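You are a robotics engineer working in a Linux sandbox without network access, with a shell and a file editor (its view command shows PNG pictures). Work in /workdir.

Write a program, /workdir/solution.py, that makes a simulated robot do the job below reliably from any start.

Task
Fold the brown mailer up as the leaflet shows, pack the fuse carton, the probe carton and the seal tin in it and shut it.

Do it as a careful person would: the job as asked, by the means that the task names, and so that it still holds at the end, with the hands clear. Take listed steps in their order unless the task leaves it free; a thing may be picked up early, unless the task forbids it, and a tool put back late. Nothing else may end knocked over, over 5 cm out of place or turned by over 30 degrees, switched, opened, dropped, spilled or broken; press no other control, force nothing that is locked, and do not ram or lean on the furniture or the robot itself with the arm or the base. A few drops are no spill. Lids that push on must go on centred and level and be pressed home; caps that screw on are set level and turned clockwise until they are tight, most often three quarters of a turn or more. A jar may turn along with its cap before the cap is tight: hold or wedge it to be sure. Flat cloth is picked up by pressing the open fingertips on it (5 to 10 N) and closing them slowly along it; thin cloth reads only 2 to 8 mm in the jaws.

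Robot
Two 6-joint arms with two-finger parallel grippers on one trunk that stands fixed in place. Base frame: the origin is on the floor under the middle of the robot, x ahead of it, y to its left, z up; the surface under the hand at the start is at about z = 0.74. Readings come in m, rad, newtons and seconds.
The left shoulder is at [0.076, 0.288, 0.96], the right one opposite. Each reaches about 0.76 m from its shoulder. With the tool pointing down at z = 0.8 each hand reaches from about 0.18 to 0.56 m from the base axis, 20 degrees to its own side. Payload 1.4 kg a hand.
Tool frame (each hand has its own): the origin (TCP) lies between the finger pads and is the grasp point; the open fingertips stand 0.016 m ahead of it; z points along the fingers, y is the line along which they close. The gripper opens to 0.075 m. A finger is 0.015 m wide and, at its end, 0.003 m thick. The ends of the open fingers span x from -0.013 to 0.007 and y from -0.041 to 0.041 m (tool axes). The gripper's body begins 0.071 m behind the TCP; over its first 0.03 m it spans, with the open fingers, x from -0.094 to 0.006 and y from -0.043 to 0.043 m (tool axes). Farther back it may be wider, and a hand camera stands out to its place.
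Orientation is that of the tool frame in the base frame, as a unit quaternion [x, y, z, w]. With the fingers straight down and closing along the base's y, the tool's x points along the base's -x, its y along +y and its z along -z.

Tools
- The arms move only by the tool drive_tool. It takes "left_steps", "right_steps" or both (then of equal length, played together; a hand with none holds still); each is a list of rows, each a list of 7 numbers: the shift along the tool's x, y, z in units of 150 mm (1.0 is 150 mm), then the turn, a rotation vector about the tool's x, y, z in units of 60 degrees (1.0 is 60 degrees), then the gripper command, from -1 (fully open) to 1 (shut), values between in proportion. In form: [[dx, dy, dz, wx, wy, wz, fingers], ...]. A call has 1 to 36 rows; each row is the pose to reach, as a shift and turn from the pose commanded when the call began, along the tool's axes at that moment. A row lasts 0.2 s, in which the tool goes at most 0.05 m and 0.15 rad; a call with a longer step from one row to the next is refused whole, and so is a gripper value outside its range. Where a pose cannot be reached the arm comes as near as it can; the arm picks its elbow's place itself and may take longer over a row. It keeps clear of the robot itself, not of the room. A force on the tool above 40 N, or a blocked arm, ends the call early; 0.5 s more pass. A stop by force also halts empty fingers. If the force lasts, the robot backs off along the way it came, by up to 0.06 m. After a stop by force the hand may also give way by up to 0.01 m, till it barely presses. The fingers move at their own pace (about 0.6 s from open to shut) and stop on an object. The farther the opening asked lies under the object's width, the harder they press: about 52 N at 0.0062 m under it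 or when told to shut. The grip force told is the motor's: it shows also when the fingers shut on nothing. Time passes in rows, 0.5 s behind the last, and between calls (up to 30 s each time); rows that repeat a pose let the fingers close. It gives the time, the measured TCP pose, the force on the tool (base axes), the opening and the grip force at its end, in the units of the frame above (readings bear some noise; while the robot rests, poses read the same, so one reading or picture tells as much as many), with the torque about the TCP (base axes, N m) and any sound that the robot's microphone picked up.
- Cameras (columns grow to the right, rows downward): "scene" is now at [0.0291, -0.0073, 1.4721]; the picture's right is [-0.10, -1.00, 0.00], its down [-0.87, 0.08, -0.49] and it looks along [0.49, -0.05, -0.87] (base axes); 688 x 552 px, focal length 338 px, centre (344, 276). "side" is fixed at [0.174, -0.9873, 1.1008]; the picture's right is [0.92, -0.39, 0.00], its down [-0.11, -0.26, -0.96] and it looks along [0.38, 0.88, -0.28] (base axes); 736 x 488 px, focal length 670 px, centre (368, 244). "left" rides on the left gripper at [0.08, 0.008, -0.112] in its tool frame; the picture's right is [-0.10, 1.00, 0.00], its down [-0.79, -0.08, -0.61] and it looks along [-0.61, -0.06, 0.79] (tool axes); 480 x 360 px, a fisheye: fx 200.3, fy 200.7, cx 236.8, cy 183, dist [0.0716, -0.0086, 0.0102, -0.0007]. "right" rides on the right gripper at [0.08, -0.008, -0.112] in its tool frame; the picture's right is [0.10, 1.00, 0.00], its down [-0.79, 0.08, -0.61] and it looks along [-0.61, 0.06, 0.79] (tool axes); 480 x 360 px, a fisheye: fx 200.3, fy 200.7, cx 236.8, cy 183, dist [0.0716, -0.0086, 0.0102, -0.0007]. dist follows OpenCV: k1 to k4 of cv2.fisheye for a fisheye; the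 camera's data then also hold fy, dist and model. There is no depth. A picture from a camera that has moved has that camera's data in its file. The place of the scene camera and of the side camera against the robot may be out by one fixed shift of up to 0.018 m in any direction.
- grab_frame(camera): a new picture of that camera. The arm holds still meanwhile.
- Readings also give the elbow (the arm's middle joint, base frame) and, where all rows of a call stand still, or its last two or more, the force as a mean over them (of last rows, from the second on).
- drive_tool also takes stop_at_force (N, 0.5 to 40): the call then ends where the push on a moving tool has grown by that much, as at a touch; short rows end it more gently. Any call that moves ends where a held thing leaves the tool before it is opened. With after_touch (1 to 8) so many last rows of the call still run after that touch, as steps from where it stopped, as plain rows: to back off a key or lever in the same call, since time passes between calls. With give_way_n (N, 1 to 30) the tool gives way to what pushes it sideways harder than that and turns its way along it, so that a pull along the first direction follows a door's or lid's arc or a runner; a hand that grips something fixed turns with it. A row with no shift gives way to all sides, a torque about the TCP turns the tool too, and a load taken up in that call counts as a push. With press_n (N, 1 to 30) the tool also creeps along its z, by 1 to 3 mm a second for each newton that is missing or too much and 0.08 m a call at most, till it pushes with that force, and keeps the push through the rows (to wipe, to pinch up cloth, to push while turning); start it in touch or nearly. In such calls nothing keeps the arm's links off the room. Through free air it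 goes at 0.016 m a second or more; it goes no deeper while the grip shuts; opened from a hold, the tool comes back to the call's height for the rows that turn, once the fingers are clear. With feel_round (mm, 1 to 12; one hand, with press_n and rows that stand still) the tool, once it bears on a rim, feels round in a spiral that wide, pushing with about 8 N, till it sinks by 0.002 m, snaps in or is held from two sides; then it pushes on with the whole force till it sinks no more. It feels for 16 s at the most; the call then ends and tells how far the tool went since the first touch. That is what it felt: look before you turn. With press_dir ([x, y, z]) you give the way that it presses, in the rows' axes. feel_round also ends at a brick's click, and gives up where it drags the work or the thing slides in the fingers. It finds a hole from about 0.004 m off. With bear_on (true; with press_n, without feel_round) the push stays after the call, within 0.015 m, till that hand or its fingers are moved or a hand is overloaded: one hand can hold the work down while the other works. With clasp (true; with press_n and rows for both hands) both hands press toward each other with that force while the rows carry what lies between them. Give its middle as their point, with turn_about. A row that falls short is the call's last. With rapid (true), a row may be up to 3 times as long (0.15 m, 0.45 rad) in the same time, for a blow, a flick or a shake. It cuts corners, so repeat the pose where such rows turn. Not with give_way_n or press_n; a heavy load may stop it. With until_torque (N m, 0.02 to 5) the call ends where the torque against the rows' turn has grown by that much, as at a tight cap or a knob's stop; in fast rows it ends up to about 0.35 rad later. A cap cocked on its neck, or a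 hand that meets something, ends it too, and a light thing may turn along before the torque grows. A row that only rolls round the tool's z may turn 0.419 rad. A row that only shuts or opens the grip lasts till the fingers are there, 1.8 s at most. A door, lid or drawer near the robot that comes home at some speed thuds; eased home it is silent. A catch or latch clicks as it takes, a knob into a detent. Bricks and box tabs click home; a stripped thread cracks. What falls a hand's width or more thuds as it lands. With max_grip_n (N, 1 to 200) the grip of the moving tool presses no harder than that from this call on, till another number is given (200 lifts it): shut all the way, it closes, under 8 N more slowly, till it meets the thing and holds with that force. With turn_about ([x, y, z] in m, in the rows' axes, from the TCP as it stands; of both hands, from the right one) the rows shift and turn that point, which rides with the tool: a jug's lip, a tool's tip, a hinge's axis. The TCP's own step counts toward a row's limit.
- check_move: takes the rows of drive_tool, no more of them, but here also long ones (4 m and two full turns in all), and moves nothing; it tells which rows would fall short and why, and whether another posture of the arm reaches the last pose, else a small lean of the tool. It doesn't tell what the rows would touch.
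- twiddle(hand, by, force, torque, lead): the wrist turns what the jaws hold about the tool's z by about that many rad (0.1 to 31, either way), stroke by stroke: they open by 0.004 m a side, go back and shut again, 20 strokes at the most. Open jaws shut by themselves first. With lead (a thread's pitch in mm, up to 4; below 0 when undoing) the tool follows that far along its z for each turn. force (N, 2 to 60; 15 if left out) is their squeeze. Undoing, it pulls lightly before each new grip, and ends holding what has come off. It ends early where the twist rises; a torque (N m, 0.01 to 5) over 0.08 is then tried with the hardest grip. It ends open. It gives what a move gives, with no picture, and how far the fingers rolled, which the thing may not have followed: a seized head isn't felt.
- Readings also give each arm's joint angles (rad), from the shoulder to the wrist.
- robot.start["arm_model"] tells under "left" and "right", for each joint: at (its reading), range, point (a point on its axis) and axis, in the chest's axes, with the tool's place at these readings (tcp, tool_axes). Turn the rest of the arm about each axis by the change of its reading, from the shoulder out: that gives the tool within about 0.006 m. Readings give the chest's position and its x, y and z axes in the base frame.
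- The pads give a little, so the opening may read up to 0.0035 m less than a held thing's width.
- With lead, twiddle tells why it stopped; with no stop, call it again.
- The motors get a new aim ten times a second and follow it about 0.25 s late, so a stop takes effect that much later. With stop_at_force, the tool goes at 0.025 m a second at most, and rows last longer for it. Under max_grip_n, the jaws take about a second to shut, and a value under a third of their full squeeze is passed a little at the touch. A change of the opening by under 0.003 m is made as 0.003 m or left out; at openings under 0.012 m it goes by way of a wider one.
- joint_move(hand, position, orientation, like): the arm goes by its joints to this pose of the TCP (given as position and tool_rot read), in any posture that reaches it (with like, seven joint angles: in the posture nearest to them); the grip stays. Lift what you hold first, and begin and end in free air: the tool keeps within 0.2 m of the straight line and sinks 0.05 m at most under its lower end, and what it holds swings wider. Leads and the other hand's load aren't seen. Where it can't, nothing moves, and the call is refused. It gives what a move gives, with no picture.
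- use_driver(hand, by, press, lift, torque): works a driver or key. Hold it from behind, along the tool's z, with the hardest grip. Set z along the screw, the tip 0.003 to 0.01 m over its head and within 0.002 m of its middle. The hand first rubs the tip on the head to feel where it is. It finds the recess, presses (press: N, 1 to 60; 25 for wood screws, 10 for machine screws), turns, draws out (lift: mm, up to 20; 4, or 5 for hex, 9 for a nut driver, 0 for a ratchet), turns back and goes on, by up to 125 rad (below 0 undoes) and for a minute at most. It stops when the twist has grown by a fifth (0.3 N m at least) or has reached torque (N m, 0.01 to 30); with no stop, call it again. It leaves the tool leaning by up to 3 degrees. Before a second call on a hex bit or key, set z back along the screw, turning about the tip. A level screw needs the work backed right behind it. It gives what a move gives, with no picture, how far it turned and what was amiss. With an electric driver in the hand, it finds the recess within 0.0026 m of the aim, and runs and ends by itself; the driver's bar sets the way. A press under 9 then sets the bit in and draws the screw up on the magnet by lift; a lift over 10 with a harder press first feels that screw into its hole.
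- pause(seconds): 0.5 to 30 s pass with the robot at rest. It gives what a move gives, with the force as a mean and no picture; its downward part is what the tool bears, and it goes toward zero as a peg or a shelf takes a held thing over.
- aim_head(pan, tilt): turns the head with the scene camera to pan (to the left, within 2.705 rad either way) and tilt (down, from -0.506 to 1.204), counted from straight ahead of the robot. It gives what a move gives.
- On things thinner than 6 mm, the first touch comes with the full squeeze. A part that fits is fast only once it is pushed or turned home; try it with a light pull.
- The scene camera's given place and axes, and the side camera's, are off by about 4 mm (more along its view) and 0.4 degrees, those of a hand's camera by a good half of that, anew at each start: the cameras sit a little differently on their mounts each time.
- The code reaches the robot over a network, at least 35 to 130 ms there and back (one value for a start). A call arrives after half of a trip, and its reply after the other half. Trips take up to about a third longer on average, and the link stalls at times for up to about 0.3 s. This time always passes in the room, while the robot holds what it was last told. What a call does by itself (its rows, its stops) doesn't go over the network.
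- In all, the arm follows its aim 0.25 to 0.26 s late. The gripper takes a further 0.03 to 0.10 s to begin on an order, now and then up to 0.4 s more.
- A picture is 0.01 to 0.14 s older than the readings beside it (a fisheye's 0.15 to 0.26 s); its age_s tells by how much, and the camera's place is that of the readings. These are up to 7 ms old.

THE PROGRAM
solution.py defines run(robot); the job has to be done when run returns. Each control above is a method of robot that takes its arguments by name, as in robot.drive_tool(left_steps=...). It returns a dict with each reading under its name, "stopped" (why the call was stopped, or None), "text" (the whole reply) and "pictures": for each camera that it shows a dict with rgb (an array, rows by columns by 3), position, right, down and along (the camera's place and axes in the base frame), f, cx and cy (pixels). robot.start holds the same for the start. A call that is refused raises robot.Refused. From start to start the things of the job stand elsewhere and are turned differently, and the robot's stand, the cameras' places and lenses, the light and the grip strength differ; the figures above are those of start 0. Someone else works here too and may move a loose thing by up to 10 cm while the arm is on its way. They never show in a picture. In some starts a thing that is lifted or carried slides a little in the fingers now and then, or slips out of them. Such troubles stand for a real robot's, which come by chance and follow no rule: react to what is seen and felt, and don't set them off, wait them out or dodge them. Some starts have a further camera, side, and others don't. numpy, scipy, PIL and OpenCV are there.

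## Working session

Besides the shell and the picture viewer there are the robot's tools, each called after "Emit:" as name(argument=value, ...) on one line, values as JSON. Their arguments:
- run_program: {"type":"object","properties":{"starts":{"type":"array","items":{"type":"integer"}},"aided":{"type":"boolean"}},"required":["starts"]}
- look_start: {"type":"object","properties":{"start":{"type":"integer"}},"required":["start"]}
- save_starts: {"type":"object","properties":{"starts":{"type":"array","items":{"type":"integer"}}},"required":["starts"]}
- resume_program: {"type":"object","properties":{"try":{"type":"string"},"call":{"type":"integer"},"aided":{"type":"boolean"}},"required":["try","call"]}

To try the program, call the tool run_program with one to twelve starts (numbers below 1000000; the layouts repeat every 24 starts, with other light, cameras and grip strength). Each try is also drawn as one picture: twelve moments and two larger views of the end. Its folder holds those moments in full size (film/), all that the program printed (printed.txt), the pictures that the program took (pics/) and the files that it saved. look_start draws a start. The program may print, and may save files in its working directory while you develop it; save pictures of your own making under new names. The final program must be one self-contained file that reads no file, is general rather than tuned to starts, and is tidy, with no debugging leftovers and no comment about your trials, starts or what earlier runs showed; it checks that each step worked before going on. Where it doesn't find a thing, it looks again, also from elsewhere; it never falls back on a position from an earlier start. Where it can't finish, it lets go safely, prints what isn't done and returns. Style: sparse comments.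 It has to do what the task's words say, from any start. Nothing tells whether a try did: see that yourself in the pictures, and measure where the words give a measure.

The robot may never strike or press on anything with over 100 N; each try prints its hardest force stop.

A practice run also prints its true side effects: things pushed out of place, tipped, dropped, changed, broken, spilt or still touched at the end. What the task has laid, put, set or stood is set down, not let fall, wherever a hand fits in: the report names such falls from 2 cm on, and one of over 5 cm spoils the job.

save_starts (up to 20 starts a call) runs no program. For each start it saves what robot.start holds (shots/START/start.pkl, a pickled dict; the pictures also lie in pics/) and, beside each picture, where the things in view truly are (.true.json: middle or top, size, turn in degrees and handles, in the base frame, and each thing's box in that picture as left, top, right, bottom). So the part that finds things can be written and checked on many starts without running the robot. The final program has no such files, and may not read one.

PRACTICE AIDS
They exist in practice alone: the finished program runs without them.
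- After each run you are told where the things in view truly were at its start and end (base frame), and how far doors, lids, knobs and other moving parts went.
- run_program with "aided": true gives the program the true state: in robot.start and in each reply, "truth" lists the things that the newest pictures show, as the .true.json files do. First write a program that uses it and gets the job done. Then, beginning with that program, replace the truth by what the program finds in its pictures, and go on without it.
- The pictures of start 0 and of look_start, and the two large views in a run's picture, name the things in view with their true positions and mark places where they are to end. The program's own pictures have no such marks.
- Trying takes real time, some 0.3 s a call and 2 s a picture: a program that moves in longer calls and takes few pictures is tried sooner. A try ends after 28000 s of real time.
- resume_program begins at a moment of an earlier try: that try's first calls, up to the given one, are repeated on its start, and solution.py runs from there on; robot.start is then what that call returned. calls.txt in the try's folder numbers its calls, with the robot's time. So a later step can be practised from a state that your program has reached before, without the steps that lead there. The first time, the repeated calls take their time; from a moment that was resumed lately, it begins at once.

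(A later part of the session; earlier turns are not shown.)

View /workdir/runs/049_start17/film.png

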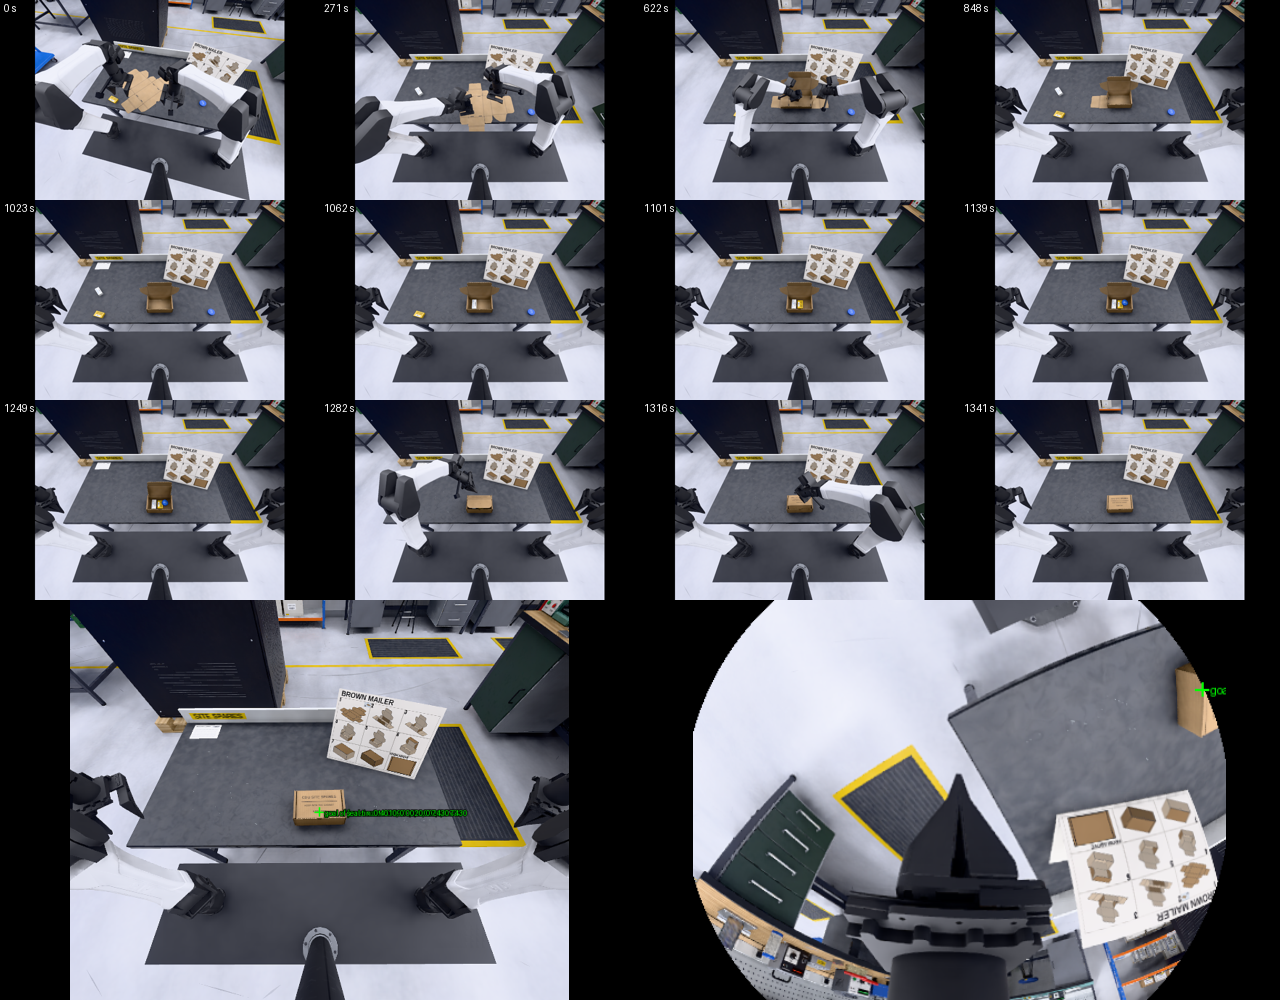

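```bash
cd /workdir; for s in 17 0 23; do echo "#### $s"; sed -n '/DONE 10/,$p' runs/049_start$s/out.txt | grep -v "checkpoint" | cut -c1-260 | grep -v " box \[" | head -60; done; cat dev/src/k_pack.py
```

```text
#### 17
== DONE 10 the left side real 1326
[544] fit  m=0.87 n=258 [432.   -1.  739.9] -88.7 | true [438, -1, 741] -89.0 
[548] -- move the mailer
[552] fit  m=0.97 n=201 [389.4   2.8 740. ] -89.0 | true [396, 1, 741] -89.0 
[553] found prob [531. 556.] 39 ([538, 551, 750] 40.0 0) | fuse [308.6 476.7] 81 ([317, 481, 748] -105.0 0) | seal [ 327.1 -408.6] 0 ([334, -410, 748] 167.0 0)
[554] found prob [531. 556.] 39 ([538, 551, 750] 40.0 0) | fuse [308.6 476.7] 81 ([317, 481, 748] -105.0 0) | seal [ 327.1 -408.6] 0 ([334, -410, 748] 167.0 0)
[557] found prob [526.5 551.4] 40 ([538, 551, 750] 40.0 0) | fuse [308.6 476.7] 81 ([317, 481, 748] -105.0 0) | seal [ 327.1 -408.6] 0 ([334, -410, 748] 167.0 0)
[561] down l at [-545.1  145.3    2.4] off [ 1.1 -1.2  3.4] push [-0.6  1.  -1.7] felt [-1.2  1.6 -4.1] w 58.3
[564] gripped l at [-544.1  143.4    4.3] off [ 2.1 -3.2 -0.6] push [-0.3  0.4 -0.6] felt [ 0.5 -0.8  0.3] w 35.2
[570] fit  m=0.90 n=417 [389.    3.3 740. ] -89.1 | true [396, 1, 741] -89.0 front=86~0(90)
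[571] set down l at [-45.9   3.8   9.2] off [-0.5 -0.5  4.2] push [ 0.3  0.8 -1.3] felt [ 0.4  2.  -4.7] w 35.2
[574] -- pack the probe carton
[576] fit  m=0.99 n=198 [389.2   3.8 740. ] -89.7 | true [396, 2, 741] -90.0 
[577] found prob [394.9  48.7] 1 IN[-44.8   5.9   3. ] ([402, 46, 753] 0.0 0) | fuse [308.6 476.7] 81 ([317, 481, 748] -105.0 0) | seal [ 327.1 -408.6] 0 ([334, -410, 748] 167.0 0)
[578] found prob [394.9  48.7] 1 IN[-44.8   5.9   3. ] ([402, 46, 753] 0.0 0) | fuse [307.8 479.7] 78 ([317, 481, 748] -105.0 0) | seal [ 327.1 -408.6] 0 ([334, -410, 748] 167.0 0)
[579] found prob [394.9  48.7] 1 IN[-44.8   5.9   3. ] ([402, 46, 753] 0.0 0) | fuse [307.8 479.7] 78 ([317, 481, 748] -105.0 0) | seal [ 327.1 -408.6] 0 ([334, -410, 748] 167.0 0)
[582] found prob [394.9  48.7] 1 IN[-44.8   5.9   3. ] ([402, 46, 753] 0.0 0) | fuse [307.9 481.7] 75 ([317, 481, 748] -105.0 0) | seal [ 327.1 -408.6] 0 ([334, -410, 748] 167.0 0)
[585] down l at [-477.   -81.4    5.2] off [ 1.3 -2.6  3.1] push [-1.8  1.3 -3.5] felt [-3.1  2.1 -8.6] w 66.9
[588] gripped l at [-476.6  -81.     9. ] off [ 1.8 -2.2  1.2] push [-1.3  0.9 -2.4] felt [ 0.  -0.   0.3] w 43.1
[594] fit  m=0.95 n=393 [388.8   3.8 740. ] -89.7 | true [396, 2, 741] -90.0 front=85~0(90) tuck=17~2(19)
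[595] set down l at [ 3.   6.2 11.1] off [4.  1.8 6.1] push [ 0.6  1.5 -3.1] felt [-1.2  0.6 -4.1] w 43.3
[598] -- pack the fuse carton
[600] fit  m=0.99 n=199 [389.8   4.  740. ] -89.9 | true [396, 2, 741] -90.0 
[601] found prob [394.9  48.7] 1 IN[-44.7   5.2   3. ] ([403, 49, 753] -1.0 0) | fuse [399.8  -1. ] 1 IN[5.  9.9 3. ] ([402, -3, 751] 179.0 0) | seal [ 327.1 -408.6] 0 ([334, -410, 748] 167.0 0)
[602] found prob [394.9  48.7] 1 IN[-44.7   5.2   3. ] ([403, 49, 753] -1.0 0) | fuse [399.8  -1. ] 1 IN[5.  9.9 3. ] ([402, -3, 751] 179.0 0) | seal [ 330.3 -408.6] 0 ([334, -410, 748] 167.0 0)
[603] found prob [395.6  50.6] -0 IN[-46.6   5.9   3. ] ([403, 49, 753] -1.0 0) | fuse [400.2  -0.9] 1 IN[ 4.9 10.3  3. ] ([402, -3, 751] 179.0 0) | seal [ 330.3 -408.6] 0 ([334, -410, 748] 167.0 0)
[606] found prob [395.6  50.6] -0 IN[-46.6   5.9   3. ] ([403, 49, 753] -1.0 0) | fuse [400.2  -0.9] 1 IN[ 4.9 10.3  3. ] ([402, -3, 751] 179.0 0) | seal [ 330.  -408.5] 0 ([334, -410, 748] 167.0 0)
[609] down r at [411.9 -62.    4. ] off [-0.5 -1.2  4.9] push [ 0.5  1.2 -5.4] felt [ 0.8  1.1 -6.5] w 74.8
[612] gripped r at [411.1 -60.9   7.5] off [-1.3 -0.   1. ] push [ 0.2  0.  -0.8] felt [0.1 0.5 0.2] w 53.2
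[618] fit  m=0.90 n=322 [389.7   3.9 740. ] -90.0 | true [396, 2, 741] -90.0 front=86~1(90) tuck=16~1(19)
[619] set down r at [44.2 18.7 29.9] off [ 1.3 -0.2  3.7] push [-0.6  0.9 -2. ] felt [-0.6  0.5 -3.4] w 53.2
[622] -- pack the seal tin
[624] fit  m=0.99 n=197 [389.9   4.  740. ] -89.9 | true [396, 2, 741] -90.0 
[625] found prob [395.6  50.6] -0 IN[-46.5   5.9   3. ] ([403, 49, 753] -1.0 0) | fuse [400.2  -0.9] 1 IN[ 5.  10.3  3. ] ([402, -2, 751] 180.0 0) | seal [417.  -42.2] 0 IN[46.3 27.   3. ] ([414, -41, 761] -103.0 23)
== DONE 11 packing real 1482
[628] fit  m=0.93 n=254 [389.8   2.6 740. ] -90.1 | true [396, 2, 741] -90.0 
[633] fit  m=0.96 n=183 [391.    2.9 740. ] -89.6 | true [397, 2, 741] -90.0 
[636] wing broken r at [127.8  33.6 124.9] off [ 1.1  2.3 -1. ] push [-1.2 -2.3 -0.4] felt [-1.9 -3.6 -0.2] w 0.0
[638] wing square r at [ 90.5  11.1 128.4] off [-3.4 -2.7  1.1] push [-2.3  0.4  0.3] felt [-2.  -1.3  1.6] w 0.0
[641] wing creased r at [ 49.2  67.7 148.2] off [ 4.8 17.  17.5] push [-1.7  3.  -0.8] felt [-0.9  1.7 -0.8] w 0.0
[644] -- fold the right wing
[649] fit  m=0.98 n=196 [390.6   3.4 740. ] -89.8 | true [397, 2, 741] -90.0 tuck=17~2(nan) wing+=105~6(nan) lid=-2~2(nan)
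[652] fit  m=0.95 n=297 [389.8   4.2 740. ] -89.5 | true [397, 2, 741] -90.0 
[657] fit  m=0.96 n=190 [387.9   4.9 740. ] -89.8 | true [394, 2, 741] -90.0 
[660] wing broken l at [-127.7   35.8  128.2] off [-0.9  2.5  1.5] push [ 1.5 -1.6 -0.5] felt [ 2.  -4.2 -0. ] w 0.0
[662] wing square l at [-89.7  13.5 130. ] off [ 4.1 -2.4  1.3] push [ 1.3 -0.1  0.9] felt [ 2.3 -0.9 -1.2] w 0.0
[665] wing creased l at [-49.5  65.8 137.3] off [-5.1 12.8  6.2] push [-1.4 -0.1  1.5] felt [ 0.8  1.3 -0.4] w 0.0
[668] -- fold the left wing
[673] fit  m=0.98 n=196 [387.8   3.8 740. ] -89.9 | true [394, 2, 741] -90.0 tuck=17~3(nan) wing-=98~1(nan) lid=-2~2(nan)
[676] fit  m=0.97 n=406 [388.2   3.7 740. ] -89.9 | true [394, 2, 741] -90.0 
[678] tuck bent l at [-25.7  24.3 237.4] off [-0.6  2.   2.5] push [ 0.2  0.6 -5. ] felt [ 0.2 -0.3 -5.3] w 0.0
[680] tuck creased l at [-27.    7.7 169.7] off [-1.9  3.7 -5.7] push [-0.2  1.2 -3.7] felt [-0.2  0.9 -2.9] w 0.0
[683] -- fold the tuck flap
[685] fit  m=0.97 n=482 [389.2   4.5 740.1] -90.1 | true [395, 3, 741] -90.0 tuck=55~1(56) lid=-5~2(-1)
[688] fit  m=0.96 n=457 [389.2   4.7 740.1] -89.8 | true [395, 3, 741] -90.0 
[690] lid going l at [-15.9  15.  175.1] off [-1.1  2.3 -6.4] push [-0.6 -1.4 -1.9] felt [ 0.2 -2.4 -2.1] w 0.0
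[692] lid down l at [-16.2 -53.7  92.2] off [-1.1  3.3 -4.2] push [-0.9 -0.8 -0.4] felt [ 0.4 -0.5 -2.1] w 0.0
[697] fit  m=0.98 n=446 [388.2   4.7 740.1] -89.8 | true [394, 3, 741] -90.0 lid=43~0(43) tuck=58~1(55)
[700] fit  m=0.99 n=369 [389.3   4.7 740.1] -90.0 | true [394, 3, 741] -90.0 
   stroke right room 3 bend 0 [(132, 28, 0), (129, 30, 0), (118, 37, 0)]
#### 0
== DONE 10 the left side real 1210
[497] fit  m=0.91 n=305 [448.5   5.5 739.9] -88.5 | true [454, -2, 741] -90.0 
[501] -- move the mailer
[505] fit  m=0.97 n=240 [389.9   1.2 740. ] -89.5 | true [395, -6, 741] -91.0 
[506] found prob [347.  488.3] 34 ([360, 481, 750] 34.0 0) | fuse [338.  384.5] 18 ([351, 380, 748] 17.0 0) | seal [ 517. -426.] 0 ([513, -433, 748] 132.0 0)
[507] found prob [347.  488.3] 34 ([360, 481, 750] 34.0 0) | fuse [338.  384.5] 18 ([351, 380, 748] 17.0 0) | seal [ 517. -426.] 0 ([513, -433, 748] 132.0 0)
[510] found prob [343.7 492.8] 35 ([360, 481, 750] 34.0 0) | fuse [338.  384.5] 18 ([351, 380, 748] 17.0 0) | seal [ 517. -426.] 0 ([513, -433, 748] 132.0 0)
[513] down l at [-491.8  -44.4    6.8] off [ 0.1 -2.2  4.8] push [-2.4  3.9 -8.4] felt [-2.7  2.1 -8.4] w 59.5
[516] gripped l at [-491.7  -44.9   11.6] off [ 0.3 -2.7  2.3] push [-1.3  2.2 -4.7] felt [-0.3  0.1  0.1] w 35.4
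[522] fit  m=0.87 n=449 [389.6   1.4 740. ] -89.5 | true [395, -6, 741] -91.0 front=85~0(90)
[523] set down l at [-39.2   7.4  16.9] off [ 6.6  3.1 11.9] push [ 0.6  2.6 -6. ] felt [-0.2  2.4 -8.7] w 35.4
[526] -- pack the probe carton
[528] fit  m=0.95 n=246 [390.6   2.5 740. ] -89.8 | true [395, -4, 741] -91.0 
[529] found prob [394.4  43.3] -1 IN[-40.9   3.9   3. ] ([401, 37, 753] -3.0 0) | fuse [338.  384.5] 18 ([351, 380, 748] 17.0 0) | seal [ 517. -426.] 0 ([513, -433, 748] 132.0 0)
[530] found prob [394.4  43.3] -1 IN[-40.9   3.9   3. ] ([401, 37, 753] -3.0 0) | fuse [338.5 386.2] 18 ([351, 380, 748] 17.0 0) | seal [ 517. -426.] 0 ([513, -433, 748] 132.0 0)
[531] found prob [394.4  43.3] -1 IN[-40.9   3.9   3. ] ([401, 37, 753] -3.0 0) | fuse [338.5 386.2] 18 ([351, 380, 748] 17.0 0) | seal [ 517. -426.] 0 ([513, -433, 748] 132.0 0)
[534] found prob [394.4  43.3] -1 IN[-40.9   3.9   3. ] ([401, 37, 753] -3.0 0) | fuse [338.3 390.3] 18 ([351, 380, 748] 17.0 0) | seal [ 517. -426.] 0 ([513, -433, 748] 132.0 0)
[537] down l at [-387.3  -53.3    6.8] off [ 0.7 -2.1  4.7] push [ -1.9   6.1 -13.1] felt [ -2.5   4.  -11.8] w 68.7
[540] gripped l at [-387.6  -53.3   11.8] off [ 0.3 -2.1  2.5] push [-1.1  3.8 -7.9] felt [-0.2 -0.1  0.2] w 43.2
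[546] fit  m=0.89 n=417 [390.1   2.3 740. ] -90.0 | true [395, -4, 741] -91.0 front=85~0(90) tuck=16~2(nan)
[547] set down l at [ 4.4  6.2 13.9] off [5.6 1.7 8.9] push [ 0.4  1.8 -3.5] felt [-0.3  2.  -5.2] w 43.2
[550] -- pack the fuse carton
[552] fit  m=0.95 n=244 [391.4   3.  740. ] -90.0 | true [396, -4, 741] -91.0 
[553] found prob [394.4  43.3] -1 IN[-40.4   3.    3. ] ([403, 43, 753] -6.0 0) | fuse [398.6  -1.3] -2 IN[4.3 7.2 3. ] ([399, -8, 751] -3.0 0) | seal [ 517. -426.] 0 ([513, -433, 748] 132.0 0)
[554] found prob [394.4  43.3] -1 IN[-40.4   3.    3. ] ([403, 43, 753] -6.0 0) | fuse [398.6  -1.3] -2 IN[4.3 7.2 3. ] ([399, -8, 751] -3.0 0) | seal [ 519.6 -424.2] 0 ([513, -433, 748] 132.0 0)
[555] found prob [395.3  49.4] -3 IN[-46.4   3.9   3. ] ([403, 43, 753] -6.0 0) | fuse [399.3  -1.6] -2 IN[4.6 7.9 3. ] ([399, -8, 751] -3.0 0) | seal [ 519.6 -424.2] 0 ([513, -433, 748] 132.0 0)
[558] found prob [395.3  49.4] -3 IN[-46.4   3.9   3. ] ([403, 43, 753] -6.0 0) | fuse [399.3  -1.6] -2 IN[4.6 7.9 3. ] ([399, -8, 751] -3.0 0) | seal [ 515.1 -425.5] 0 ([513, -433, 748] 132.0 0)
[561] down r at [426.9 121.7   3.6] off [-1.5 -2.   3.1] push [ 0.3  0.5 -1.4] felt [ 1.   1.8 -3.9] w 74.8
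[564] gripped r at [427.8 122.8   6.5] off [-0.7 -0.8  0.3] push [ 0.2  0.3 -0.4] felt [ 0.1 -0.   0.2] w 52.7
[570] fit  m=0.91 n=363 [391.    2.6 740. ] -90.2 | true [396, -4, 741] -91.0 
[571] set down r at [42.  18.2 31.5] off [-0.5 -0.5  3.8] push [-0.6  1.  -2.4] felt [-1.6  1.9 -3.7] w 52.7
[574] -- pack the seal tin
[576] fit  m=0.94 n=243 [391.3   3.1 740. ] -90.0 | true [396, -4, 741] -91.0 
[577] found prob [395.3  49.4] -3 IN[-46.3   4.    2.9] ([403, 43, 753] -6.0 0) | fuse [399.3  -1.6] -2 IN[4.7 8.  3. ] ([399, -8, 751] -3.0 0) | seal [419. -40.] 0 IN[43.1 27.6  3. ] ([413, -45, 761] -140.0 25)
== DONE 11 packing real 1370
[580] fit  m=0.94 n=292 [391.2   2.1 740. ] -90.1 | true [396, -4, 741] -91.0 
[585] fit  m=0.97 n=243 [390.4   2.1 740. ] -89.8 | true [395, -4, 741] -91.0 
[588] wing broken r at [127.4  34.3 123.5] off [ 0.7  2.7 -2.4] push [-0.3 -3.5 -0.3] felt [-2.3 -3.5  0.5] w 0.0
[590] wing square r at [ 90.3   9.9 127.3] off [-3.5 -4.1  0. ] push [-1.9 -0.1  0. ] felt [-2.3 -0.6  0.1] w 0.0
[593] wing creased r at [ 48.2  66.2 146.2] off [ 3.8 15.2 15.4] push [-0.5  1.6 -0.5] felt [-1.1  1.9 -0.5] w 0.0
[596] -- fold the right wing
[601] fit  m=0.94 n=239 [390.5   2.7 740. ] -89.9 | true [395, -4, 741] -91.0 tuck=16~1(nan) wing+=105~6(nan) lid=-1~1(nan)
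[604] fit  m=0.95 n=346 [390.1   3.2 740. ] -89.8 | true [395, -4, 741] -91.0 
[609] fit  m=0.94 n=215 [389.    4.3 740. ] -90.0 | true [394, -4, 741] -91.0 
[612] wing broken l at [-127.4   37.2  129.5] off [-0.7  3.2  2.6] push [ 1.1 -2.3 -0.7] felt [ 1.8 -3.8 -0.6] w 0.0
[614] wing square l at [-90.7  11.7 129.5] off [ 3.2 -4.8  0.6] push [ 1.2 -1.   0.3] felt [ 2.3 -1.3 -0.5] w 0.0
[617] wing creased l at [-50.6  65.3 136.9] off [-6.2 11.6  5.8] push [1.2 3.  0.8] felt [ 0.9  1.5 -0.3] w 0.0
[620] -- fold the left wing
[625] fit  m=0.94 n=238 [388.8   3.2 740. ] -90.2 | true [394, -4, 741] -91.0 tuck=17~3(nan) wing-=98~1(nan) lid=-2~2(nan)
[628] fit  m=0.94 n=478 [388.9   3.2 740.1] -90.1 | true [394, -4, 741] -91.0 
[630] tuck bent l at [-27.4  24.5 237.5] off [-2.5  1.5  2.7] push [ 1.   1.1 -5.3] felt [ 0.  -0.9 -6.3] w 0.0
[632] tuck creased l at [-28.9   8.  169.3] off [-3.9  3.3 -6.1] push [ 0.2  1.2 -3.4] felt [-0.2  0.5 -2.9] w 0.0
[635] -- fold the tuck flap
[637] fit  m=0.96 n=532 [389.2   3.7 740.1] -90.0 | true [394, -4, 741] -91.0 tuck=57~1(58) lid=-3~2(0)
[640] fit  m=0.96 n=518 [389.    3.8 740.1] -89.9 | true [394, -4, 741] -91.0 
[642] lid going l at [-16.6  12.1 177.2] off [-1.8  0.1 -3. ] push [-0.  -1.1 -2.7] felt [-0.8 -0.2 -3. ] w 0.0
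[644] lid down l at [-15.7 -55.   96.3] off [-0.7  0.8 -1.4] push [-0.4 -0.3 -1.4] felt [-0.4 -0.8 -1.9] w 0.0
[649] fit  m=0.96 n=471 [383.3   4.1 740.1] -89.2 | true [388, -3, 741] -91.0 lid=42~0(42) tuck=61~1(58)
[652] fit  m=0.97 n=426 [383.7   4.2 740.1] -89.5 | true [388, -3, 741] -91.0 
   stroke right room 3 bend 0 [(132, 28, 0), (129, 30, 0), (118, 37, 0)]
#### 23
== DONE 10 the left side real 1425
[563] fit  m=0.89 n=308 [442.9  -4.4 739.9] -89.6 | true [447, -8, 741] -91.0 
[567] -- move the mailer
[571] fit  m=0.98 n=207 [390.2   1.7 740. ] -89.5 | true [393, -2, 741] -91.0 
[572] found prob [325.2 378. ] 29 ([335, 373, 750] -151.0 0) | fuse [219.6 381.1] 15 ([232, 382, 748] 14.0 0) | seal [ 252.9 -416.2] 0 ([248, -416, 748] -86.0 0)
[573] found prob [325.2 378. ] 29 ([335, 373, 750] -151.0 0) | fuse [219.6 381.1] 15 ([232, 382, 748] 14.0 0) | seal [ 252.9 -416.2] 0 ([248, -416, 748] -86.0 0)
[576] found prob [329. 379.] 30 ([335, 373, 750] -151.0 0) | fuse [219.6 381.1] 15 ([232, 382, 748] 14.0 0) | seal [ 252.9 -416.2] 0 ([248, -416, 748] -86.0 0)
[579] down l at [-377.   -60.8    6.3] off [ 0.7 -3.   4.3] push [ -3.1   7.  -15.7] felt [ -4.    5.9 -17.5] w 59.6
[582] gripped l at [-377.2  -59.3    9. ] off [ 0.6 -1.4  0.2] push [-0.9  2.4 -4.9] felt [-0.2 -0.6  0.2] w 35.2
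[588] fit  m=0.92 n=412 [389.7   0.9 740. ] -89.4 | true [393, -2, 741] -91.0 front=87~0(90)
[589] set down l at [-43.2   6.1  12.7] off [3.6 1.6 7.7] push [ 0.5  1.9 -3.6] felt [ 0.5  1.7 -5.7] w 35.2
[592] -- pack the probe carton
[594] fit  m=0.99 n=202 [390.7   2.6 740. ] -89.8 | true [394, -1, 741] -91.0 
[595] found prob [389.8  45.1] 2 IN[-42.5  -0.8   3. ] ([394, 42, 753] 178.0 0) | fuse [219.6 381.1] 15 ([232, 382, 748] 14.0 0) | seal [ 252.9 -416.2] 0 ([248, -416, 748] -86.0 0)
[596] found prob [389.8  45.1] 2 IN[-42.5  -0.8   3. ] ([394, 42, 753] 178.0 0) | fuse [218.  378.7] 19 ([232, 382, 748] 14.0 0) | seal [ 252.9 -416.2] 0 ([248, -416, 748] -86.0 0)
[597] found prob [389.8  45.1] 2 IN[-42.5  -0.8   3. ] ([394, 42, 753] 178.0 0) | fuse [218.  378.7] 19 ([232, 382, 748] 14.0 0) | seal [ 252.9 -416.2] 0 ([248, -416, 748] -86.0 0)
   travel from [ 230.  520. 1000.] [-50.  11.  88.  81.  90. -15.] slack 7 furn 142 things 198 partner 547
   travel to [207.  373.2 792.5] [-27. -35. 179.   1.  90.  -0.] slack -4 furn -26 things 13 partner 503
trying to pack the fuse carton: the left arm finds no free way
[597] -- pack the fuse carton
[598] fit  m=0.99 n=200 [390.6   2.7 740. ] -89.8 | true [394, -1, 741] -91.0 
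[599] found prob [389.8  45.1] 2 IN[-42.3  -0.7   3. ] ([394, 42, 753] 178.0 0) | fuse [218.  378.7] 19 ([232, 382, 748] 14.0 0) | seal [ 252.9 -416.2] 0 ([248, -416, 748] -86.0 0)
[600] found prob [389.8  45.1] 2 IN[-42.3  -0.7   3. ] ([394, 42, 753] 178.0 0) | fuse [218.  378.7] 19 ([232, 382, 748] 14.0 0) | seal [ 252.9 -416.2] 0 ([248, -416, 748] -86.0 0)
   travel from [ 230.  520. 1000.] [-50.  11.  88.  81.  90. -15.] slack 7 furn 142 things 198 partner 547
   travel to [207.  373.2 792.5] [-27. -35. 179.   1.  90.  -0.] slack -4 furn -26 things 13 partner 503
trying to pack the fuse carton: the left arm finds no free way
[600] -- pack the fuse carton
[601] fit  m=0.99 n=201 [390.7   2.6 740. ] -89.8 | true [394, -1, 741] -91.0 
[602] found prob [389.8  45.1] 2 IN[-42.4  -0.8   3. ] ([394, 42, 753] 178.0 0) | fuse [218.  378.7] 19 ([232, 382, 748] 14.0 0) | seal [ 252.9 -416.2] 0 ([248, -416, 748] -86.0 0)
[603] found prob [389.8  45.1] 2 IN[-42.4  -0.8   3. ] ([394, 42, 753] 178.0 0) | fuse [218.  378.7] 19 ([232, 382, 748] 14.0 0) | seal [ 252.9 -416.2] 0 ([248, -416, 748] -86.0 0)
   travel from [ 230.  520. 1000.] [-50.  11.  88.  81.  90. -15.] slack 7 furn 142 things 198 partner 547
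   travel to [207.  373.2 792.5] [-27. -35. 179.   1.  90.  -0.] slack -4 furn -26 things 13 partner 503
trying to pack the fuse carton: the left arm finds no free way
[603] -- pack the fuse carton
[604] fit  m=0.99 n=201 [390.7   2.6 740. ] -89.8 | true [394, -1, 741] -91.0 
[605] found prob [389.8  45.1] 2 IN[-42.4  -0.7   3. ] ([394, 42, 753] 178.0 0) | fuse [218.2 381.6] 15 ([232, 382, 748] 14.0 0) | seal [ 252.9 -416.2] 0 ([248, -416, 748] -86.0 0)
[606] found prob [389.8  45.1] 2 IN[-42.4  -0.7   3. ] ([394, 42, 753] 178.0 0) | fuse [218.2 381.6] 15 ([232, 382, 748] 14.0 0) | seal [ 252.9 -416.2] 0 ([248, -416, 748] -86.0 0)
   travel from [ 230.  520. 1000.] [-50.  11.  88.  81.  90. -15.] slack 7 furn 142 things 198 partner 547
   travel to [207.3 376.  792.5] [-27. -34. 178.   1.  90.  -0.] slack -3 furn -26 things 14 partner 503
trying to pack the fuse carton: the left arm finds no free way
[606] -- pack the fuse carton
[607] fit  m=0.99 n=202 [390.7   2.5 740. ] -89.8 | true [394, -1, 741] -91.0 
[608] found prob [389.8  45.1] 2 IN[-42.6  -0.7   3. ] ([394, 42, 753] 178.0 0) | fuse [218.2 381.6] 16 ([232, 382, 748] 14.0 0) | seal [ 252.9 -416.2] 0 ([248, -416, 748] -86.0 0)
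[609] found prob [389.8  45. ] 2 IN[-42.5  -0.7   3. ] ([394, 42, 753] 178.0 0) | fuse [218.2 381.6] 16 ([232, 382, 748] 14.0 0) | seal [ 252.9 -416.2] 0 ([248, -416, 748] -86.0 0)
   travel from [ 230.  520. 1000.] [-50.  11.  88.  81.  90. -15.] slack 7 furn 142 things 198 partner 547
   travel to [207.3 376.  792.5] [-27. -34. 178.   1.  90.  -0.] slack -3 furn -26 things 14 partner 503
trying to pack the fuse carton: the left arm finds no free way
[609] -- pack the fuse carton
[610] fit  m=0.99 n=201 [390.7   2.6 740. ] -89.8 | true [394, -1, 741] -91.0 
[611] found prob [389.8  45. ] 2 IN[-42.4  -0.8   3. ] ([394, 42, 753] 178.0 0) | fuse [218.  378.7] 19 ([232, 382, 748] 14.0 0) | seal [ 252.9 -416.2] 0 ([248, -416, 748] -86.0 0)
== FAILED packing Failed('could not pack the fuse carton')
  File "/workdir/dev/src/z_job.py", line 29, in step
    raise Failed(f"could not {what}")



GRIP = 10.0


def grasp(T, width, lean, slide, skew=0.0, tilt=0.0):
    """The aim for jaws across an item at the pose T, with the fingers leaning along its x."""
    R = T[:3, :3] @ rot(EZ, skew) @ rot(EX, tilt) @ pointing(EX, lean, -EX)
    return aim_at(apply(T, (slide, 0, 2.5 + 8.5 * sind(lean) + width / 2 * abs(sind(tilt)))), R, width)


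class Packer(Closer):
    """The ways of finding and moving the things that go into the mailer."""

    def find(self, items, *names, reach=np.inf):
        """Updates items from new pictures, looking no farther than reach from where they were."""
        pics = [self.eyes.picture(name) for name in names or ["scene"]]
        frames = self.box.frames()
        walls = [apply(frames[k], [(*p, 0) for p in PANELS[k][3]]) for k in ("front", "outer+", "outer-") if self.box.angles[k] > 60]
        for pic in pics:
            pic.hide([stand_piece(self.stand)] + walls, 1)
        for item in items:
            old, item.T, item.packed = item.T, find_item(pics, item, self.limits, reach), False
            if item.T is None:
                continue
            if old is not None and abs(wrap(yaw_of(item.T) - yaw_of(old))) > 90:
                item.T = item.T @ pose(R=rot(EZ, 180))
            x, y, _ = apply(inv(self.box.T), item.corners()).T
            if walls and abs(x.mean()) < FLOOR_X and abs(y.mean()) < FLOOR_Y:
                item.T[2, 3] += 2 * HALF
                item.packed = np.abs(x).max() < 82 and -53 < y.min() and y.max() < 66
        self.note("found")
        return all(item.T is not None for item in items)

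    def seek(self, item):
        """Finds an item anew, if need be with the hands' cameras from several places."""
        if self.find([item], reach=130):
            return
        self.park()
        if self.find([item]):
            return
        for x, y in ((330, 60), (330, 380), (420, 250)):
            for arm in self.rig.arms.values():
                self.travel(arm, Aim(pose((x, arm.side * y, BENCH + 290), pointing(EX, 25, -EX)), OPEN))
                seen = self.find([item], arm.name)
                self.park(arm)
                if seen:
                    return
        raise Failed(f"the {item.name} is nowhere to be seen")

    def choose_grasp(self, arm, item, goals):
        """A grasp that has room where the item lies and along one of the goals, each a list of its poses."""
        start, item.T = item.T, None
        things = self.around(arm)
        item.T, width = start, item.size[1]
        options = list(product(range(0, 360, 20) if item.round else (0, 180), (22, 12, 32, 2, 42), (24, 12),
                               [0] if item.round else (0, -10, 10, -22), (0, -14, 14, -26, 26), (0, -12, 12)))

        def cost(option):
            _, lean, spare, slide, skew, tilt = option
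            return 0.05 * abs(lean - 20) - 0.15 * spare + 0.1 * abs(slide) + 0.25 * abs(skew) + 0.35 * abs(tilt)

        for need in (9, 4, 0):
            ends = {}
            for heading, lean, spare, slide, skew, tilt in sorted(options, key=cost):
                turned = pose(R=rot(EZ, heading))
                opening = min(width / cosd(skew) + spare + 0.6 * abs(skew), OPEN)
                aim = grasp(start @ turned, opening, lean, slide, skew, tilt)
                if not arm.reaches(aim.shifted(35 * EZ)) or self.room(arm, aim, things) < need:
                    continue
                if (lean, slide) not in ends:
                    ways = ([grasp(T, width + 7, lean, slide) for T in goal] for goal in goals)
                    ends[lean, slide] = next((way for way in ways if all(self.room(arm, end, things) >= need - 6 for end in way)), None)
                if ends[lean, slide]:
                    return aim, ends[lean, slide]
        return None

    def pick(self, arm, item, aim):
        planned = item.T
        self.travel(arm, aim.shifted(35 * EZ))
        if not self.find([item], "scene", arm.name, reach=150):
            raise Moved(f"the {item.name} is gone")
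        if item.round:
            item.T[:3, :3] = planned[:3, :3]
        shift, turn = gap(planned, item.T)
        if shift > 15 or turn > 15:
            raise Moved(f"the {item.name} has moved")
        aim = aim.but(T=item.T @ inv(planned) @ aim.T)
        arm.engaged = True
        self.move(arm, aim.shifted(25 * EZ), aim.shifted(2 * EZ), speed=40, still=2)
        for depth in (1.5, 5, 8):
            if arm.spot()[2] - arm.aim.spot()[2] > 2.2:
                break
            self.move(arm, aim.shifted(-depth * EZ), speed=20, still=2)
        self.note("down", arm)
        aim = aim.shifted((arm.spot() - aim.spot()) * EZ + 2.5 * EZ)
        self.move(arm, aim, still=0)
        self.grip(arm, GRIP)
        self.note("gripped", arm)
        arm.cargo = balls(apply(inv(aim.T), item.balls()[:, :3]), item.size[2] / 2)
        item.T, item.packed = None, False
        self.check_hold(arm, item)
        self.move(arm, arm.aim.shifted(35 * EZ), resume=0)

    def check_hold(self, arm, item):
        if not -7 < arm.width - item.size[1] < 4:
            raise Failed(f"the {item.name} is not in the jaws")

    def shift_item(self, arm, item, goals, by_way_of=None):
        """Picks an item up and sets it down along one of the goals; tells whether a grasp was found for that."""
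        chosen = self.choose_grasp(arm, item, goals)
        if chosen is None:
            return False
        aim, way = chosen
        held = [end.but(width=0.0) for end in way]
        try:
            self.pick(arm, item, aim)
            if by_way_of is not None:
                low = held[0].shifted(by_way_of - held[0].spot())
                if self.room(arm, low, self.around(arm)) > 25:
                    self.travel(arm, low)
            self.check_hold(arm, item)
            self.travel(arm, held[0])
            self.check_hold(arm, item)
            if by_way_of is not None:
                self.confirm(arm, 7.0)
            self.move(arm, *held[1:], held[-1].shifted(-5 * EZ), speed=50, still=2, resume=0)
            self.note("set down", arm)
            self.move(arm, arm.aim.but(width=way[-1].width), still=4)
            item.T = flat_pose(*way[-1].spot()[:2], 0)
            self.move(arm, way[-1].shifted(25 * EZ), way[0].shifted((way[-1].spot() - way[1].spot()) * (1, 1, 0)), max_grip_n=200)
            arm.engaged = False
        except Failed:
            self.put_back(arm, item)
            raise
        finally:
            arm.cargo = None
        return True

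    def put_back(self, arm, item):
        """Sets down whatever a hand may still hold, at a free place on the bench."""
        if arm.cargo is not None and arm.width > 8:
            hand = arm.aim.but(force=(0, 0, 0))
            above = hand.shifted(self.parking(arm, item)[0][0][:3, 3] + 5 * EZ - hand.spot())
            self.travel(arm, above)
            self.move(arm, above.shifted(-38 * EZ), speed=40, resume=0)
        self.free(arm)

    def parking(self, arm, item, zone=None):
        """Goals for an item on its own side of the bench, clear of the other things and of a zone."""
        (near, _), (right, left) = self.limits
        others = np.vstack([self.standing, card_balls(self.box)] + [o.balls() for o in self.items if o is not item and o.T is not None])
        found = []
        for x, y in product(np.arange(near + 70, near + 330, 20), arm.side * np.arange(330, 660, 20)):
            outward = yaw_of(pose(R=axes(EZ, vec(x, y, 0) - arm.chain.points[0])))
            for turn in (0, -40, 40):
                T = flat_pose(x, y, outward + turn)
                corners = item.corners(T)
                if corners[:, 1].min() < right + 25 or corners[:, 1].max() > left - 25 or apart(item.balls(T), others) < 40:
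                    continue
                if zone is None or (corners[:, :2] @ zone[:, :2].T + zone[:, 2]).max(1).min() > 10:
                    found.append((np.hypot(x - 330, abs(y) - 400) + 0.3 * abs(turn), [pose(35 * EZ) @ T, T]))
        if not found:
            raise Failed(f"there is no free place for the {item.name}")
        return [goal for _, goal in sorted(found, key=lambda pair: pair[0])[:60]]

    def draw_near(self, arm, item):
        """Drags an item toward the arm's foot under a fingertip."""
        start, inward = item.T, unit((arm.chain.points[0] - item.T[:3, 3]) * (1, 1, 0))
        item.T = None
        things = self.around(arm)
        item.T = start
        places = [apply(start, (0, 0, item.size[2])) + t * inward for t in np.linspace(8, 108, 5)]
        ways = [self.dragging(arm, places, lean, camera) for lean in (35, 45, 55, 62) for camera in (0, -90, 90)]
        way = max(ways, key=lambda way: min(10, *[self.room(arm, aim, things) for aim in way + [way[0].shifted(20 * EZ)]]))
        self.travel(arm, way[0].shifted(20 * EZ))
        arm.engaged = True
        self.move(arm, way[0], way[0].but(force=-3 * EZ), *[aim.but(force=1.2 * inward - 3 * EZ) for aim in way], speed=40)
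        self.free(arm)

    def hand_for(self, item):
        return self.rig.left if item.T[1, 3] > (60 if item.round else -60) else self.rig.right

    def set_aside(self, item, zone=None):
        arm = self.hand_for(item)
        self.park(self.rig.other(arm))
        if not self.shift_item(arm, item, self.parking(arm, item, zone)):
            self.draw_near(arm, item)

    def pack(self, item, lowered_at, ends_at):
        """Lowers an item into the tray where there is room and slides it up to its place.

        The tin is taken across the tray and goes in tilted, which keeps the wrist off the upright lid."""
        arm, height = self.hand_for(item), 2 * HALF
        heading, y, tilt = (180, 20, 18) if item.round else (90, 4, 0)
        self.find([other for other in self.items if other.packed], reach=130)
        for other in self.items:
            if other.packed and apart(other.balls(), item.balls(self.box.T @ flat_pose(ends_at, y, 90, height))) < -10:
                lowered_at, height = ends_at, height + other.size[2]
        height += item.size[1] / 2 * sind(tilt)
        way = ((lowered_at, y - 12 - 0.7 * tilt, 95), (lowered_at, y - tilt / 3, height + 26), (lowered_at, y, height + 4),
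               (ends_at, y, height + 4), (ends_at, y, height))
        goal = [self.box.T @ pose(place, rot(EX, tilt) @ rot(EZ, heading)) for place in way]
        self.park(self.rig.other(arm))
        if not self.shift_item(arm, item, [goal], self.box.at(-arm.side * 220, -15, 40)):
            self.set_aside(item)
```

```bash
cd /workdir; for s in 9 20; do echo "#### $s"; sed -n '/DONE 0/,$p' runs/049_start$s/out.txt | grep -v "checkpoint" | cut -c1-220 | grep -v " box \[" | head -70; done
```

```text
#### 9
== DONE 0 finding the things real 68
stand [560.  -22.5] -83.0 limits [ 192.   752.  -487.3  738. ] doubt [np.float64(2.9), np.float64(2.5)]
[42] found prob [240.3 412.3] 86 ([246, 407, 750] 86.0 0) | fuse [439.2 513.8] 47 ([446, 515, 748] 44.0 0) | seal [ 446.3 -161.2] 0 ([457, -159, 748] -41.0 0)
[45] down l at [ -54.1 -232.3    5. ] off [ 1.9 -1.8  4.4] push [-2.6  0.1 -8.7] felt [ -4.7   2.  -16.6] w 60.8
[48] gripped l at [ -56.7 -231.5    8.9] off [-0.7 -1.   1.3] push [-0.3  0.2 -0.5] felt [ 0.2 -0.4  0.2] w 35.0
[52] set down l at [-152.1 -227.6    8.9] off [ 3.  -1.   8.3] push [ -4.4   1.2 -12.1] felt [ -4.4   1.1 -13.8] w 35.0
[55] -- set the probe carton aside
[57] found prob [298.9 485.2] 38 ([304, 484, 750] 38.0 0) | fuse [439.2 513.8] 47 ([446, 515, 748] 44.0 0) | seal [ 446.3 -161.2] 0 ([457, -159, 748] -41.0 0)
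[60] found prob [298.9 485.2] 38 ([304, 484, 750] 38.0 0) | fuse [439.2 513.8] 47 ([446, 515, 748] 44.0 0) | seal [ 442.6 -162.9] 0 ([457, -159, 748] -41.0 0)
[64] down r at [290.9 271.1   2.5] off [ 2.  -1.3  4.7] push [-1.1  0.9 -3.3] felt [-1.1  1.3 -5.3] w 74.9
[67] gripped r at [290.1 271.    5.1] off [ 1.2 -1.4  0.1] push [-0.4  0.3 -0.7] felt [ 0.1 -0.   0.4] w 52.4
[71] set down r at [559.1 322.5   4.8] off [-0.4  1.6  4. ] push [-0.3  1.5 -5.1] felt [-0.4  1.6 -7. ] w 52.4
[74] -- set the seal tin aside
[76] found prob [298.9 485.2] 38 ([304, 484, 750] 38.0 0) | fuse [439.2 513.8] 47 ([446, 515, 748] 44.0 0) | seal [ 331.2 -403.2] 0 ([341, -404, 748] -63.0 0)
== DONE 1 making room real 119
trying to move the mailer: no place on the card suits the fingers
[76] -- move the mailer
[77] fit  m=1.00 n=168 [393.3 231.  740. ] -126.2 | true [401, 232, 741] -126.0 
trying to move the mailer: no place on the card suits the fingers
[77] -- move the mailer
[78] fit  m=1.00 n=169 [393.3 231.  740. ] -126.2 | true [401, 232, 741] -126.0 
trying to move the mailer: no place on the card suits the fingers
[78] -- move the mailer
[79] fit  m=1.00 n=169 [393.3 231.  740. ] -126.2 | true [401, 232, 741] -126.0 
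trying to move the mailer: no place on the card suits the fingers
[79] -- move the mailer
[80] fit  m=1.00 n=168 [393.3 231.  740. ] -126.2 | true [401, 232, 741] -126.0 
trying to move the mailer: no place on the card suits the fingers
[80] -- move the mailer
[81] fit  m=1.00 n=168 [393.3 231.  740. ] -126.2 | true [401, 232, 741] -126.0 
trying to move the mailer: no place on the card suits the fingers
[81] -- move the mailer
[82] fit  m=1.00 n=169 [393.3 231.  740. ] -126.2 | true [401, 232, 741] -126.0 
trying to move the mailer: no place on the card suits the fingers
[82] -- move the mailer
[83] fit  m=1.00 n=168 [393.3 231.  740. ] -126.2 | true [401, 232, 741] -126.0 
trying to move the mailer: no place on the card suits the fingers
[83] -- move the mailer
[84] fit  m=1.00 n=169 [393.3 231.  740. ] -126.2 | true [401, 232, 741] -126.0 
trying to move the mailer: no place on the card suits the fingers
[84] -- move the mailer
[85] fit  m=1.00 n=169 [393.3 231.  740. ] -126.2 | true [401, 232, 741] -126.0 
trying to move the mailer: no place on the card suits the fingers
[85] -- move the mailer
[86] fit  m=1.00 n=169 [393.3 231.  740. ] -126.2 | true [401, 232, 741] -126.0 
== FAILED placing the blank Failed('could not move the mailer')
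  File "/workdir/dev/src/z_job.py", line 29, in step
    raise Failed(f"could not {what}")

#### 20
== DONE 0 finding the things real 77
stand [ 720.  -207.5] -86.0 limits [ 292.   852.  -674.5  590. ] doubt [np.float64(3.4), np.float64(3.1)]
[44] found prob [656.8 267.5] 101 ([655, 267, 750] -76.0 0) | fuse [356.4 364.1] 64 ([356, 361, 748] -115.0 0) | seal [ 573.6 -432.8] 0 ([575, -431, 748] 88.0 0)
[47] down l at [ 311.9 -130.9    3.5] off [2.5 1.6 2.7] push [-0.5 -0.9 -2.8] felt [-1.  -1.5 -6.4] w 68.9
[50] gripped l at [ 311.2 -131.8    7. ] off [1.8 0.7 0.9] push [-0.3 -0.2 -1. ] felt [ 0.1 -0.1  0.2] w 43.4
[54] set down l at [ 322.4 -155.     5.7] off [0.2 0.7 4.9] push [-1.1 -1.7 -5.8] felt [-1.5 -2.9 -8.4] w 43.4
[57] -- set the fuse carton aside
[59] found prob [656.8 267.5] 101 ([655, 267, 750] -76.0 0) | fuse [358.7 382.7] 15 ([362, 385, 748] -164.0 0) | seal [ 573.6 -432.8] 0 ([575, -431, 748] 88.0 0)
== DONE 1 making room real 103
[62] fit  m=0.99 n=283 [501.7  60.5 740. ] 139.0 | true [504, 62, 741] 139.0 
[67] slid l at [168.2  17.9   3.1] off [-6.3 -2.   0.1] push [ 3.7  3.2 -5.2] felt [ 2.4  2.5 -5.8] w 0.0
[68] slid r at [-14.  132.8   4.7] off [2.1 0.3 1.7] push [  0.2  -1.9 -12.7] felt [ 1.5  0.5 -8.2] w 0.0
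[70] slid on l at [171.1  20.2   3.2] off [-9.7 -1.7  0.2] push [ 4.4  3.2 -4.2] felt [ 2.5  3.  -5.8] w 0.0
[71] slid on r at [-15.5 133.1   4.4] off [2.8 1.  1.5] push [ -0.3  -2.8 -13.6] felt [-0.2 -0.4 -9. ] w 0.0
[73] -- move the mailer
[76] fit  m=1.00 n=204 [444.6  62.  740. ] 156.0 | true [446, 63, 742] 156.0 
[79] fit  m=0.99 n=294 [444.3  61.5 740. ] 156.0 | true [446, 63, 742] 156.0 
[84] slid l at [ 50.4 -62.2   2.6] off [-4.5  1.4 -0.4] push [ 6.3  1.3 -4. ] felt [ 5.1  1.5 -6.3] w 0.0
[85] slid r at [ 37.  154.2   3.8] off [ 3.6 -2.5  0.8] push [ -0.9   2.5 -10.5] felt [-1.9  3.3 -7.5] w 0.0
[87] slid on l at [ 54.5 -60.8   2.8] off [-4.9  4.2 -0.2] push [ 6.5  0.8 -3.8] felt [ 5.  -0.8 -5.6] w 0.0
[88] slid on r at [ 36.8 156.5   3.7] off [ 7.  -2.7  0.7] push [-1.5  2.9 -9.9] felt [-1.4  2.7 -7.1] w 0.0
[90] -- move the mailer
[93] fit  m=1.00 n=189 [404.5  42.1 740. ] 168.2 | true [406, 43, 742] 168.0 
[96] fit  m=0.99 n=272 [404.4  41.8 740. ] 168.1 | true [406, 43, 742] 168.0 
[101] slid l at [ 11.7 -99.   -0.1] off [ 6.3  2.3 -3.1] push [ 1.4  0.7 -9.8] felt [ 2.2  0.2 -6.2] w 0.0
[102] slid r at [ 32.8 105.7   5.6] off [  2.3 -13.    2.7] push [-1.1  3.9 -6.8] felt [-0.9  2.9 -7.8] w 0.0
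[104] slid on l at [  8.8 -98.1   0.5] off [ 9.7  5.6 -2.6] push [ -1.6   1.4 -12.5] felt [ -2.6   1.4 -11.7] w 0.0
[105] slid on r at [ 29.5 113.7   5.2] off [  1.2 -17.9   2.2] push [-1.   5.1 -5.5] felt [ 0.   3.7 -5.5] w 0.0
[107] -- move the mailer
[110] fit  m=1.00 n=191 [404.7  41.1 740. ] 168.3 | true [406, 42, 742] 168.0 
[113] fit  m=1.00 n=290 [404.7  41.  740. ] 168.3 | true [406, 42, 742] 168.0 
[118] slid l at [ 68.9 -91.7   3.6] off [-5.1 -3.8  0.6] push [ 5.7  1.5 -4.7] felt [ 4.2  1.3 -4.5] w 0.0
[119] slid r at [-32.5 103.2   3.3] off [ 4.6 -0.4  0.3] push [-1.3 -1.2 -9.9] felt [ -3.1  -3.8 -11.2] w 0.0
   ![121] left hand out of reach, approached as far as the arm can: row 1 (row 1: the arm would meet the robot's body; short by 0.004 m and 0.0 rad)
[122] slid on l at [ 69.3 -91.6   3.4] off [0. 0. 0.] push [ 4.   2.  -5.7] felt [ 4.   2.3 -5.9] w 0.0
[123] slid on r at [-32.9 104.2   3.3] off [0. 0. 0.] push [ -3.8  -3.6 -13.4] felt [ -3.9  -3.7 -12.9] w 0.0
[125] -- move the mailer
[130] fit  m=0.99 n=188 [402.1  42.3 740. ] 170.0 | true [404, 43, 742] 170.0 
[133] fit  m=0.99 n=297 [402.1  42.1 740. ] 169.9 | true [404, 43, 742] 170.0 
[138] slid l at [ 61.4 -92.8   3.2] off [-7.4 -3.6  0.1] push [ 4.   1.6 -7.1] felt [ 3.6  2.1 -4.9] w 0.0
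[139] slid r at [-35.5 106.6   4.4] off [1.3 1.3 1.4] push [ -1.3  -0.6 -10.8] felt [-3.7 -1.3 -9.9] w 0.0
[141] slid on l at [ 68.7 -88.9   3.3] off [-7.5 -3.2  0.3] push [ 4.6  1.2 -5.5] felt [ 2.7  1.6 -5.2] w 0.0
[142] slid on r at [-35.5 106.6   4.5] off [2.7 2.6 1.5] push [ -1.9  -0.9 -11.5] felt [ -2.5  -1.5 -10.1] w 0.0
[144] -- move the mailer
[147] fit  m=0.99 n=189 [399.7  41.6 740. ] 171.2 | true [401, 42, 742] 171.0 
[150] fit  m=0.99 n=343 [399.9  41.  740. ] 171.1 | true [401, 42, 742] 171.0 
[155] slid l at [ 64.8 -96.4   2.2] off [-0.2 -4.4 -0.8] push [ 3.1  1.8 -8.1] felt [ 4.   1.  -3.8] w 0.0
[156] slid r at [-33.4 105.8   3.4] off [3.3 1.2 0.4] push [-1.  -0.7 -9.8] felt [ -2.2  -2.  -10.6] w 0.0
[158] slid on l at [ 65.3 -95.8   2.4] off [ 0.2 -8.1 -0.6] push [ 2.5  2.7 -8.3] felt [ 2.3  2.3 -6.4] w 0.0
[159] slid on r at [-33.2 105.8   3.4] off [6.7 2.4 0.4] push [ -1.8  -1.4 -10.9] felt [ -3.1  -1.4 -10.7] w 0.0
[161] -- move the mailer
[164] fit  m=0.99 n=187 [398.   41.6 740. ] 172.0 | true [400, 42, 742] 172.0 
[167] fit  m=0.99 n=280 [397.9  41.3 740. ] 171.9 | true [400, 42, 742] 172.0 
[172] slid l at [  -8.9 -103.4    2. ] off [-1.2 -0.6 -1. ] push [ 5.2 -0.8 -5.1] felt [ 4.   0.3 -4.6] w 0.0
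[173] slid r at [ 33.8 108.4   5.5] off [ 1.9 -6.6  2.5] push [ -1.7   2.1 -10.7] felt [-1.9  2.8 -9.4] w 0.0
[175] slid on l at [  -8.7 -103.4    1.9] off [-2.2 -1.2 -1.1] push [ 4.8 -0.4 -5.6] felt [ 4.1  1.3 -6.1] w 0.0
[176] slid on r at [ 33.5 108.6   5.4] off [  3.5 -12.9   2.5] push [-1.8  3.1 -9.1] felt [ -4.1   3.5 -11.8] w 0.0
[178] -- move the mailer
[181] fit  m=0.99 n=186 [395.7  40.5 740. ] 173.2 | true [397, 41, 742] 173.0 
[184] fit  m=1.00 n=279 [395.6  40.1 740. ] 173.1 | true [397, 41, 742] 173.0 
[189] slid l at [ -12.9 -105.5    2. ] off [-1.  -1.4 -1. ] push [ 4.4 -0.4 -6. ] felt [ 3.7  0.5 -5.7] w 0.0
[190] slid r at [ 34.7 108.2   4.6] off [ 2.5 -4.6  1.6] push [-1.   2.1 -8.4] felt [-1.   3.3 -8. ] w 0.0
[192] slid on l at [ -12.8 -105.4    1.8] off [-1.8 -2.7 -1.2] push [ 3.5  0.3 -7.5] felt [ 2.6  1.7 -7.1] w 0.0
[193] slid on r at [ 34.6 109.1   4.4] off [ 4.8 -8.3  1.5] push [-1.   3.7 -7.5] felt [-0.5  3.9 -6.7] w 0.0
[195] -- move the mailer
[198] fit  m=1.00 n=186 [393.   39.8 740. ] 174.4 | true [395, 41, 742] 174.0 
[201] fit  m=1.00 n=345 [392.9  39.4 740. ] 174.3 | true [395, 41, 742] 174.0 
[206] slid l at [  49.  -101.     2.3] off [-3.8 -3.1 -0.7] push [ 3.9  1.5 -6.3] felt [ 3.   0.4 -3.8] w 0.0
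[207] slid r at [-33.6 105.1   3.2] off [4.  1.  0.2] push [ -2.1  -1.8 -11.5] felt [ -3.8  -3.9 -12.7] w 0.0
[209] slid on l at [ 54.3 -99.4   2.5] off [-2.3 -4.5 -0.5] push [ 3.9  1.5 -6.8] felt [ 4.2  0.7 -4.7] w 0.0
```

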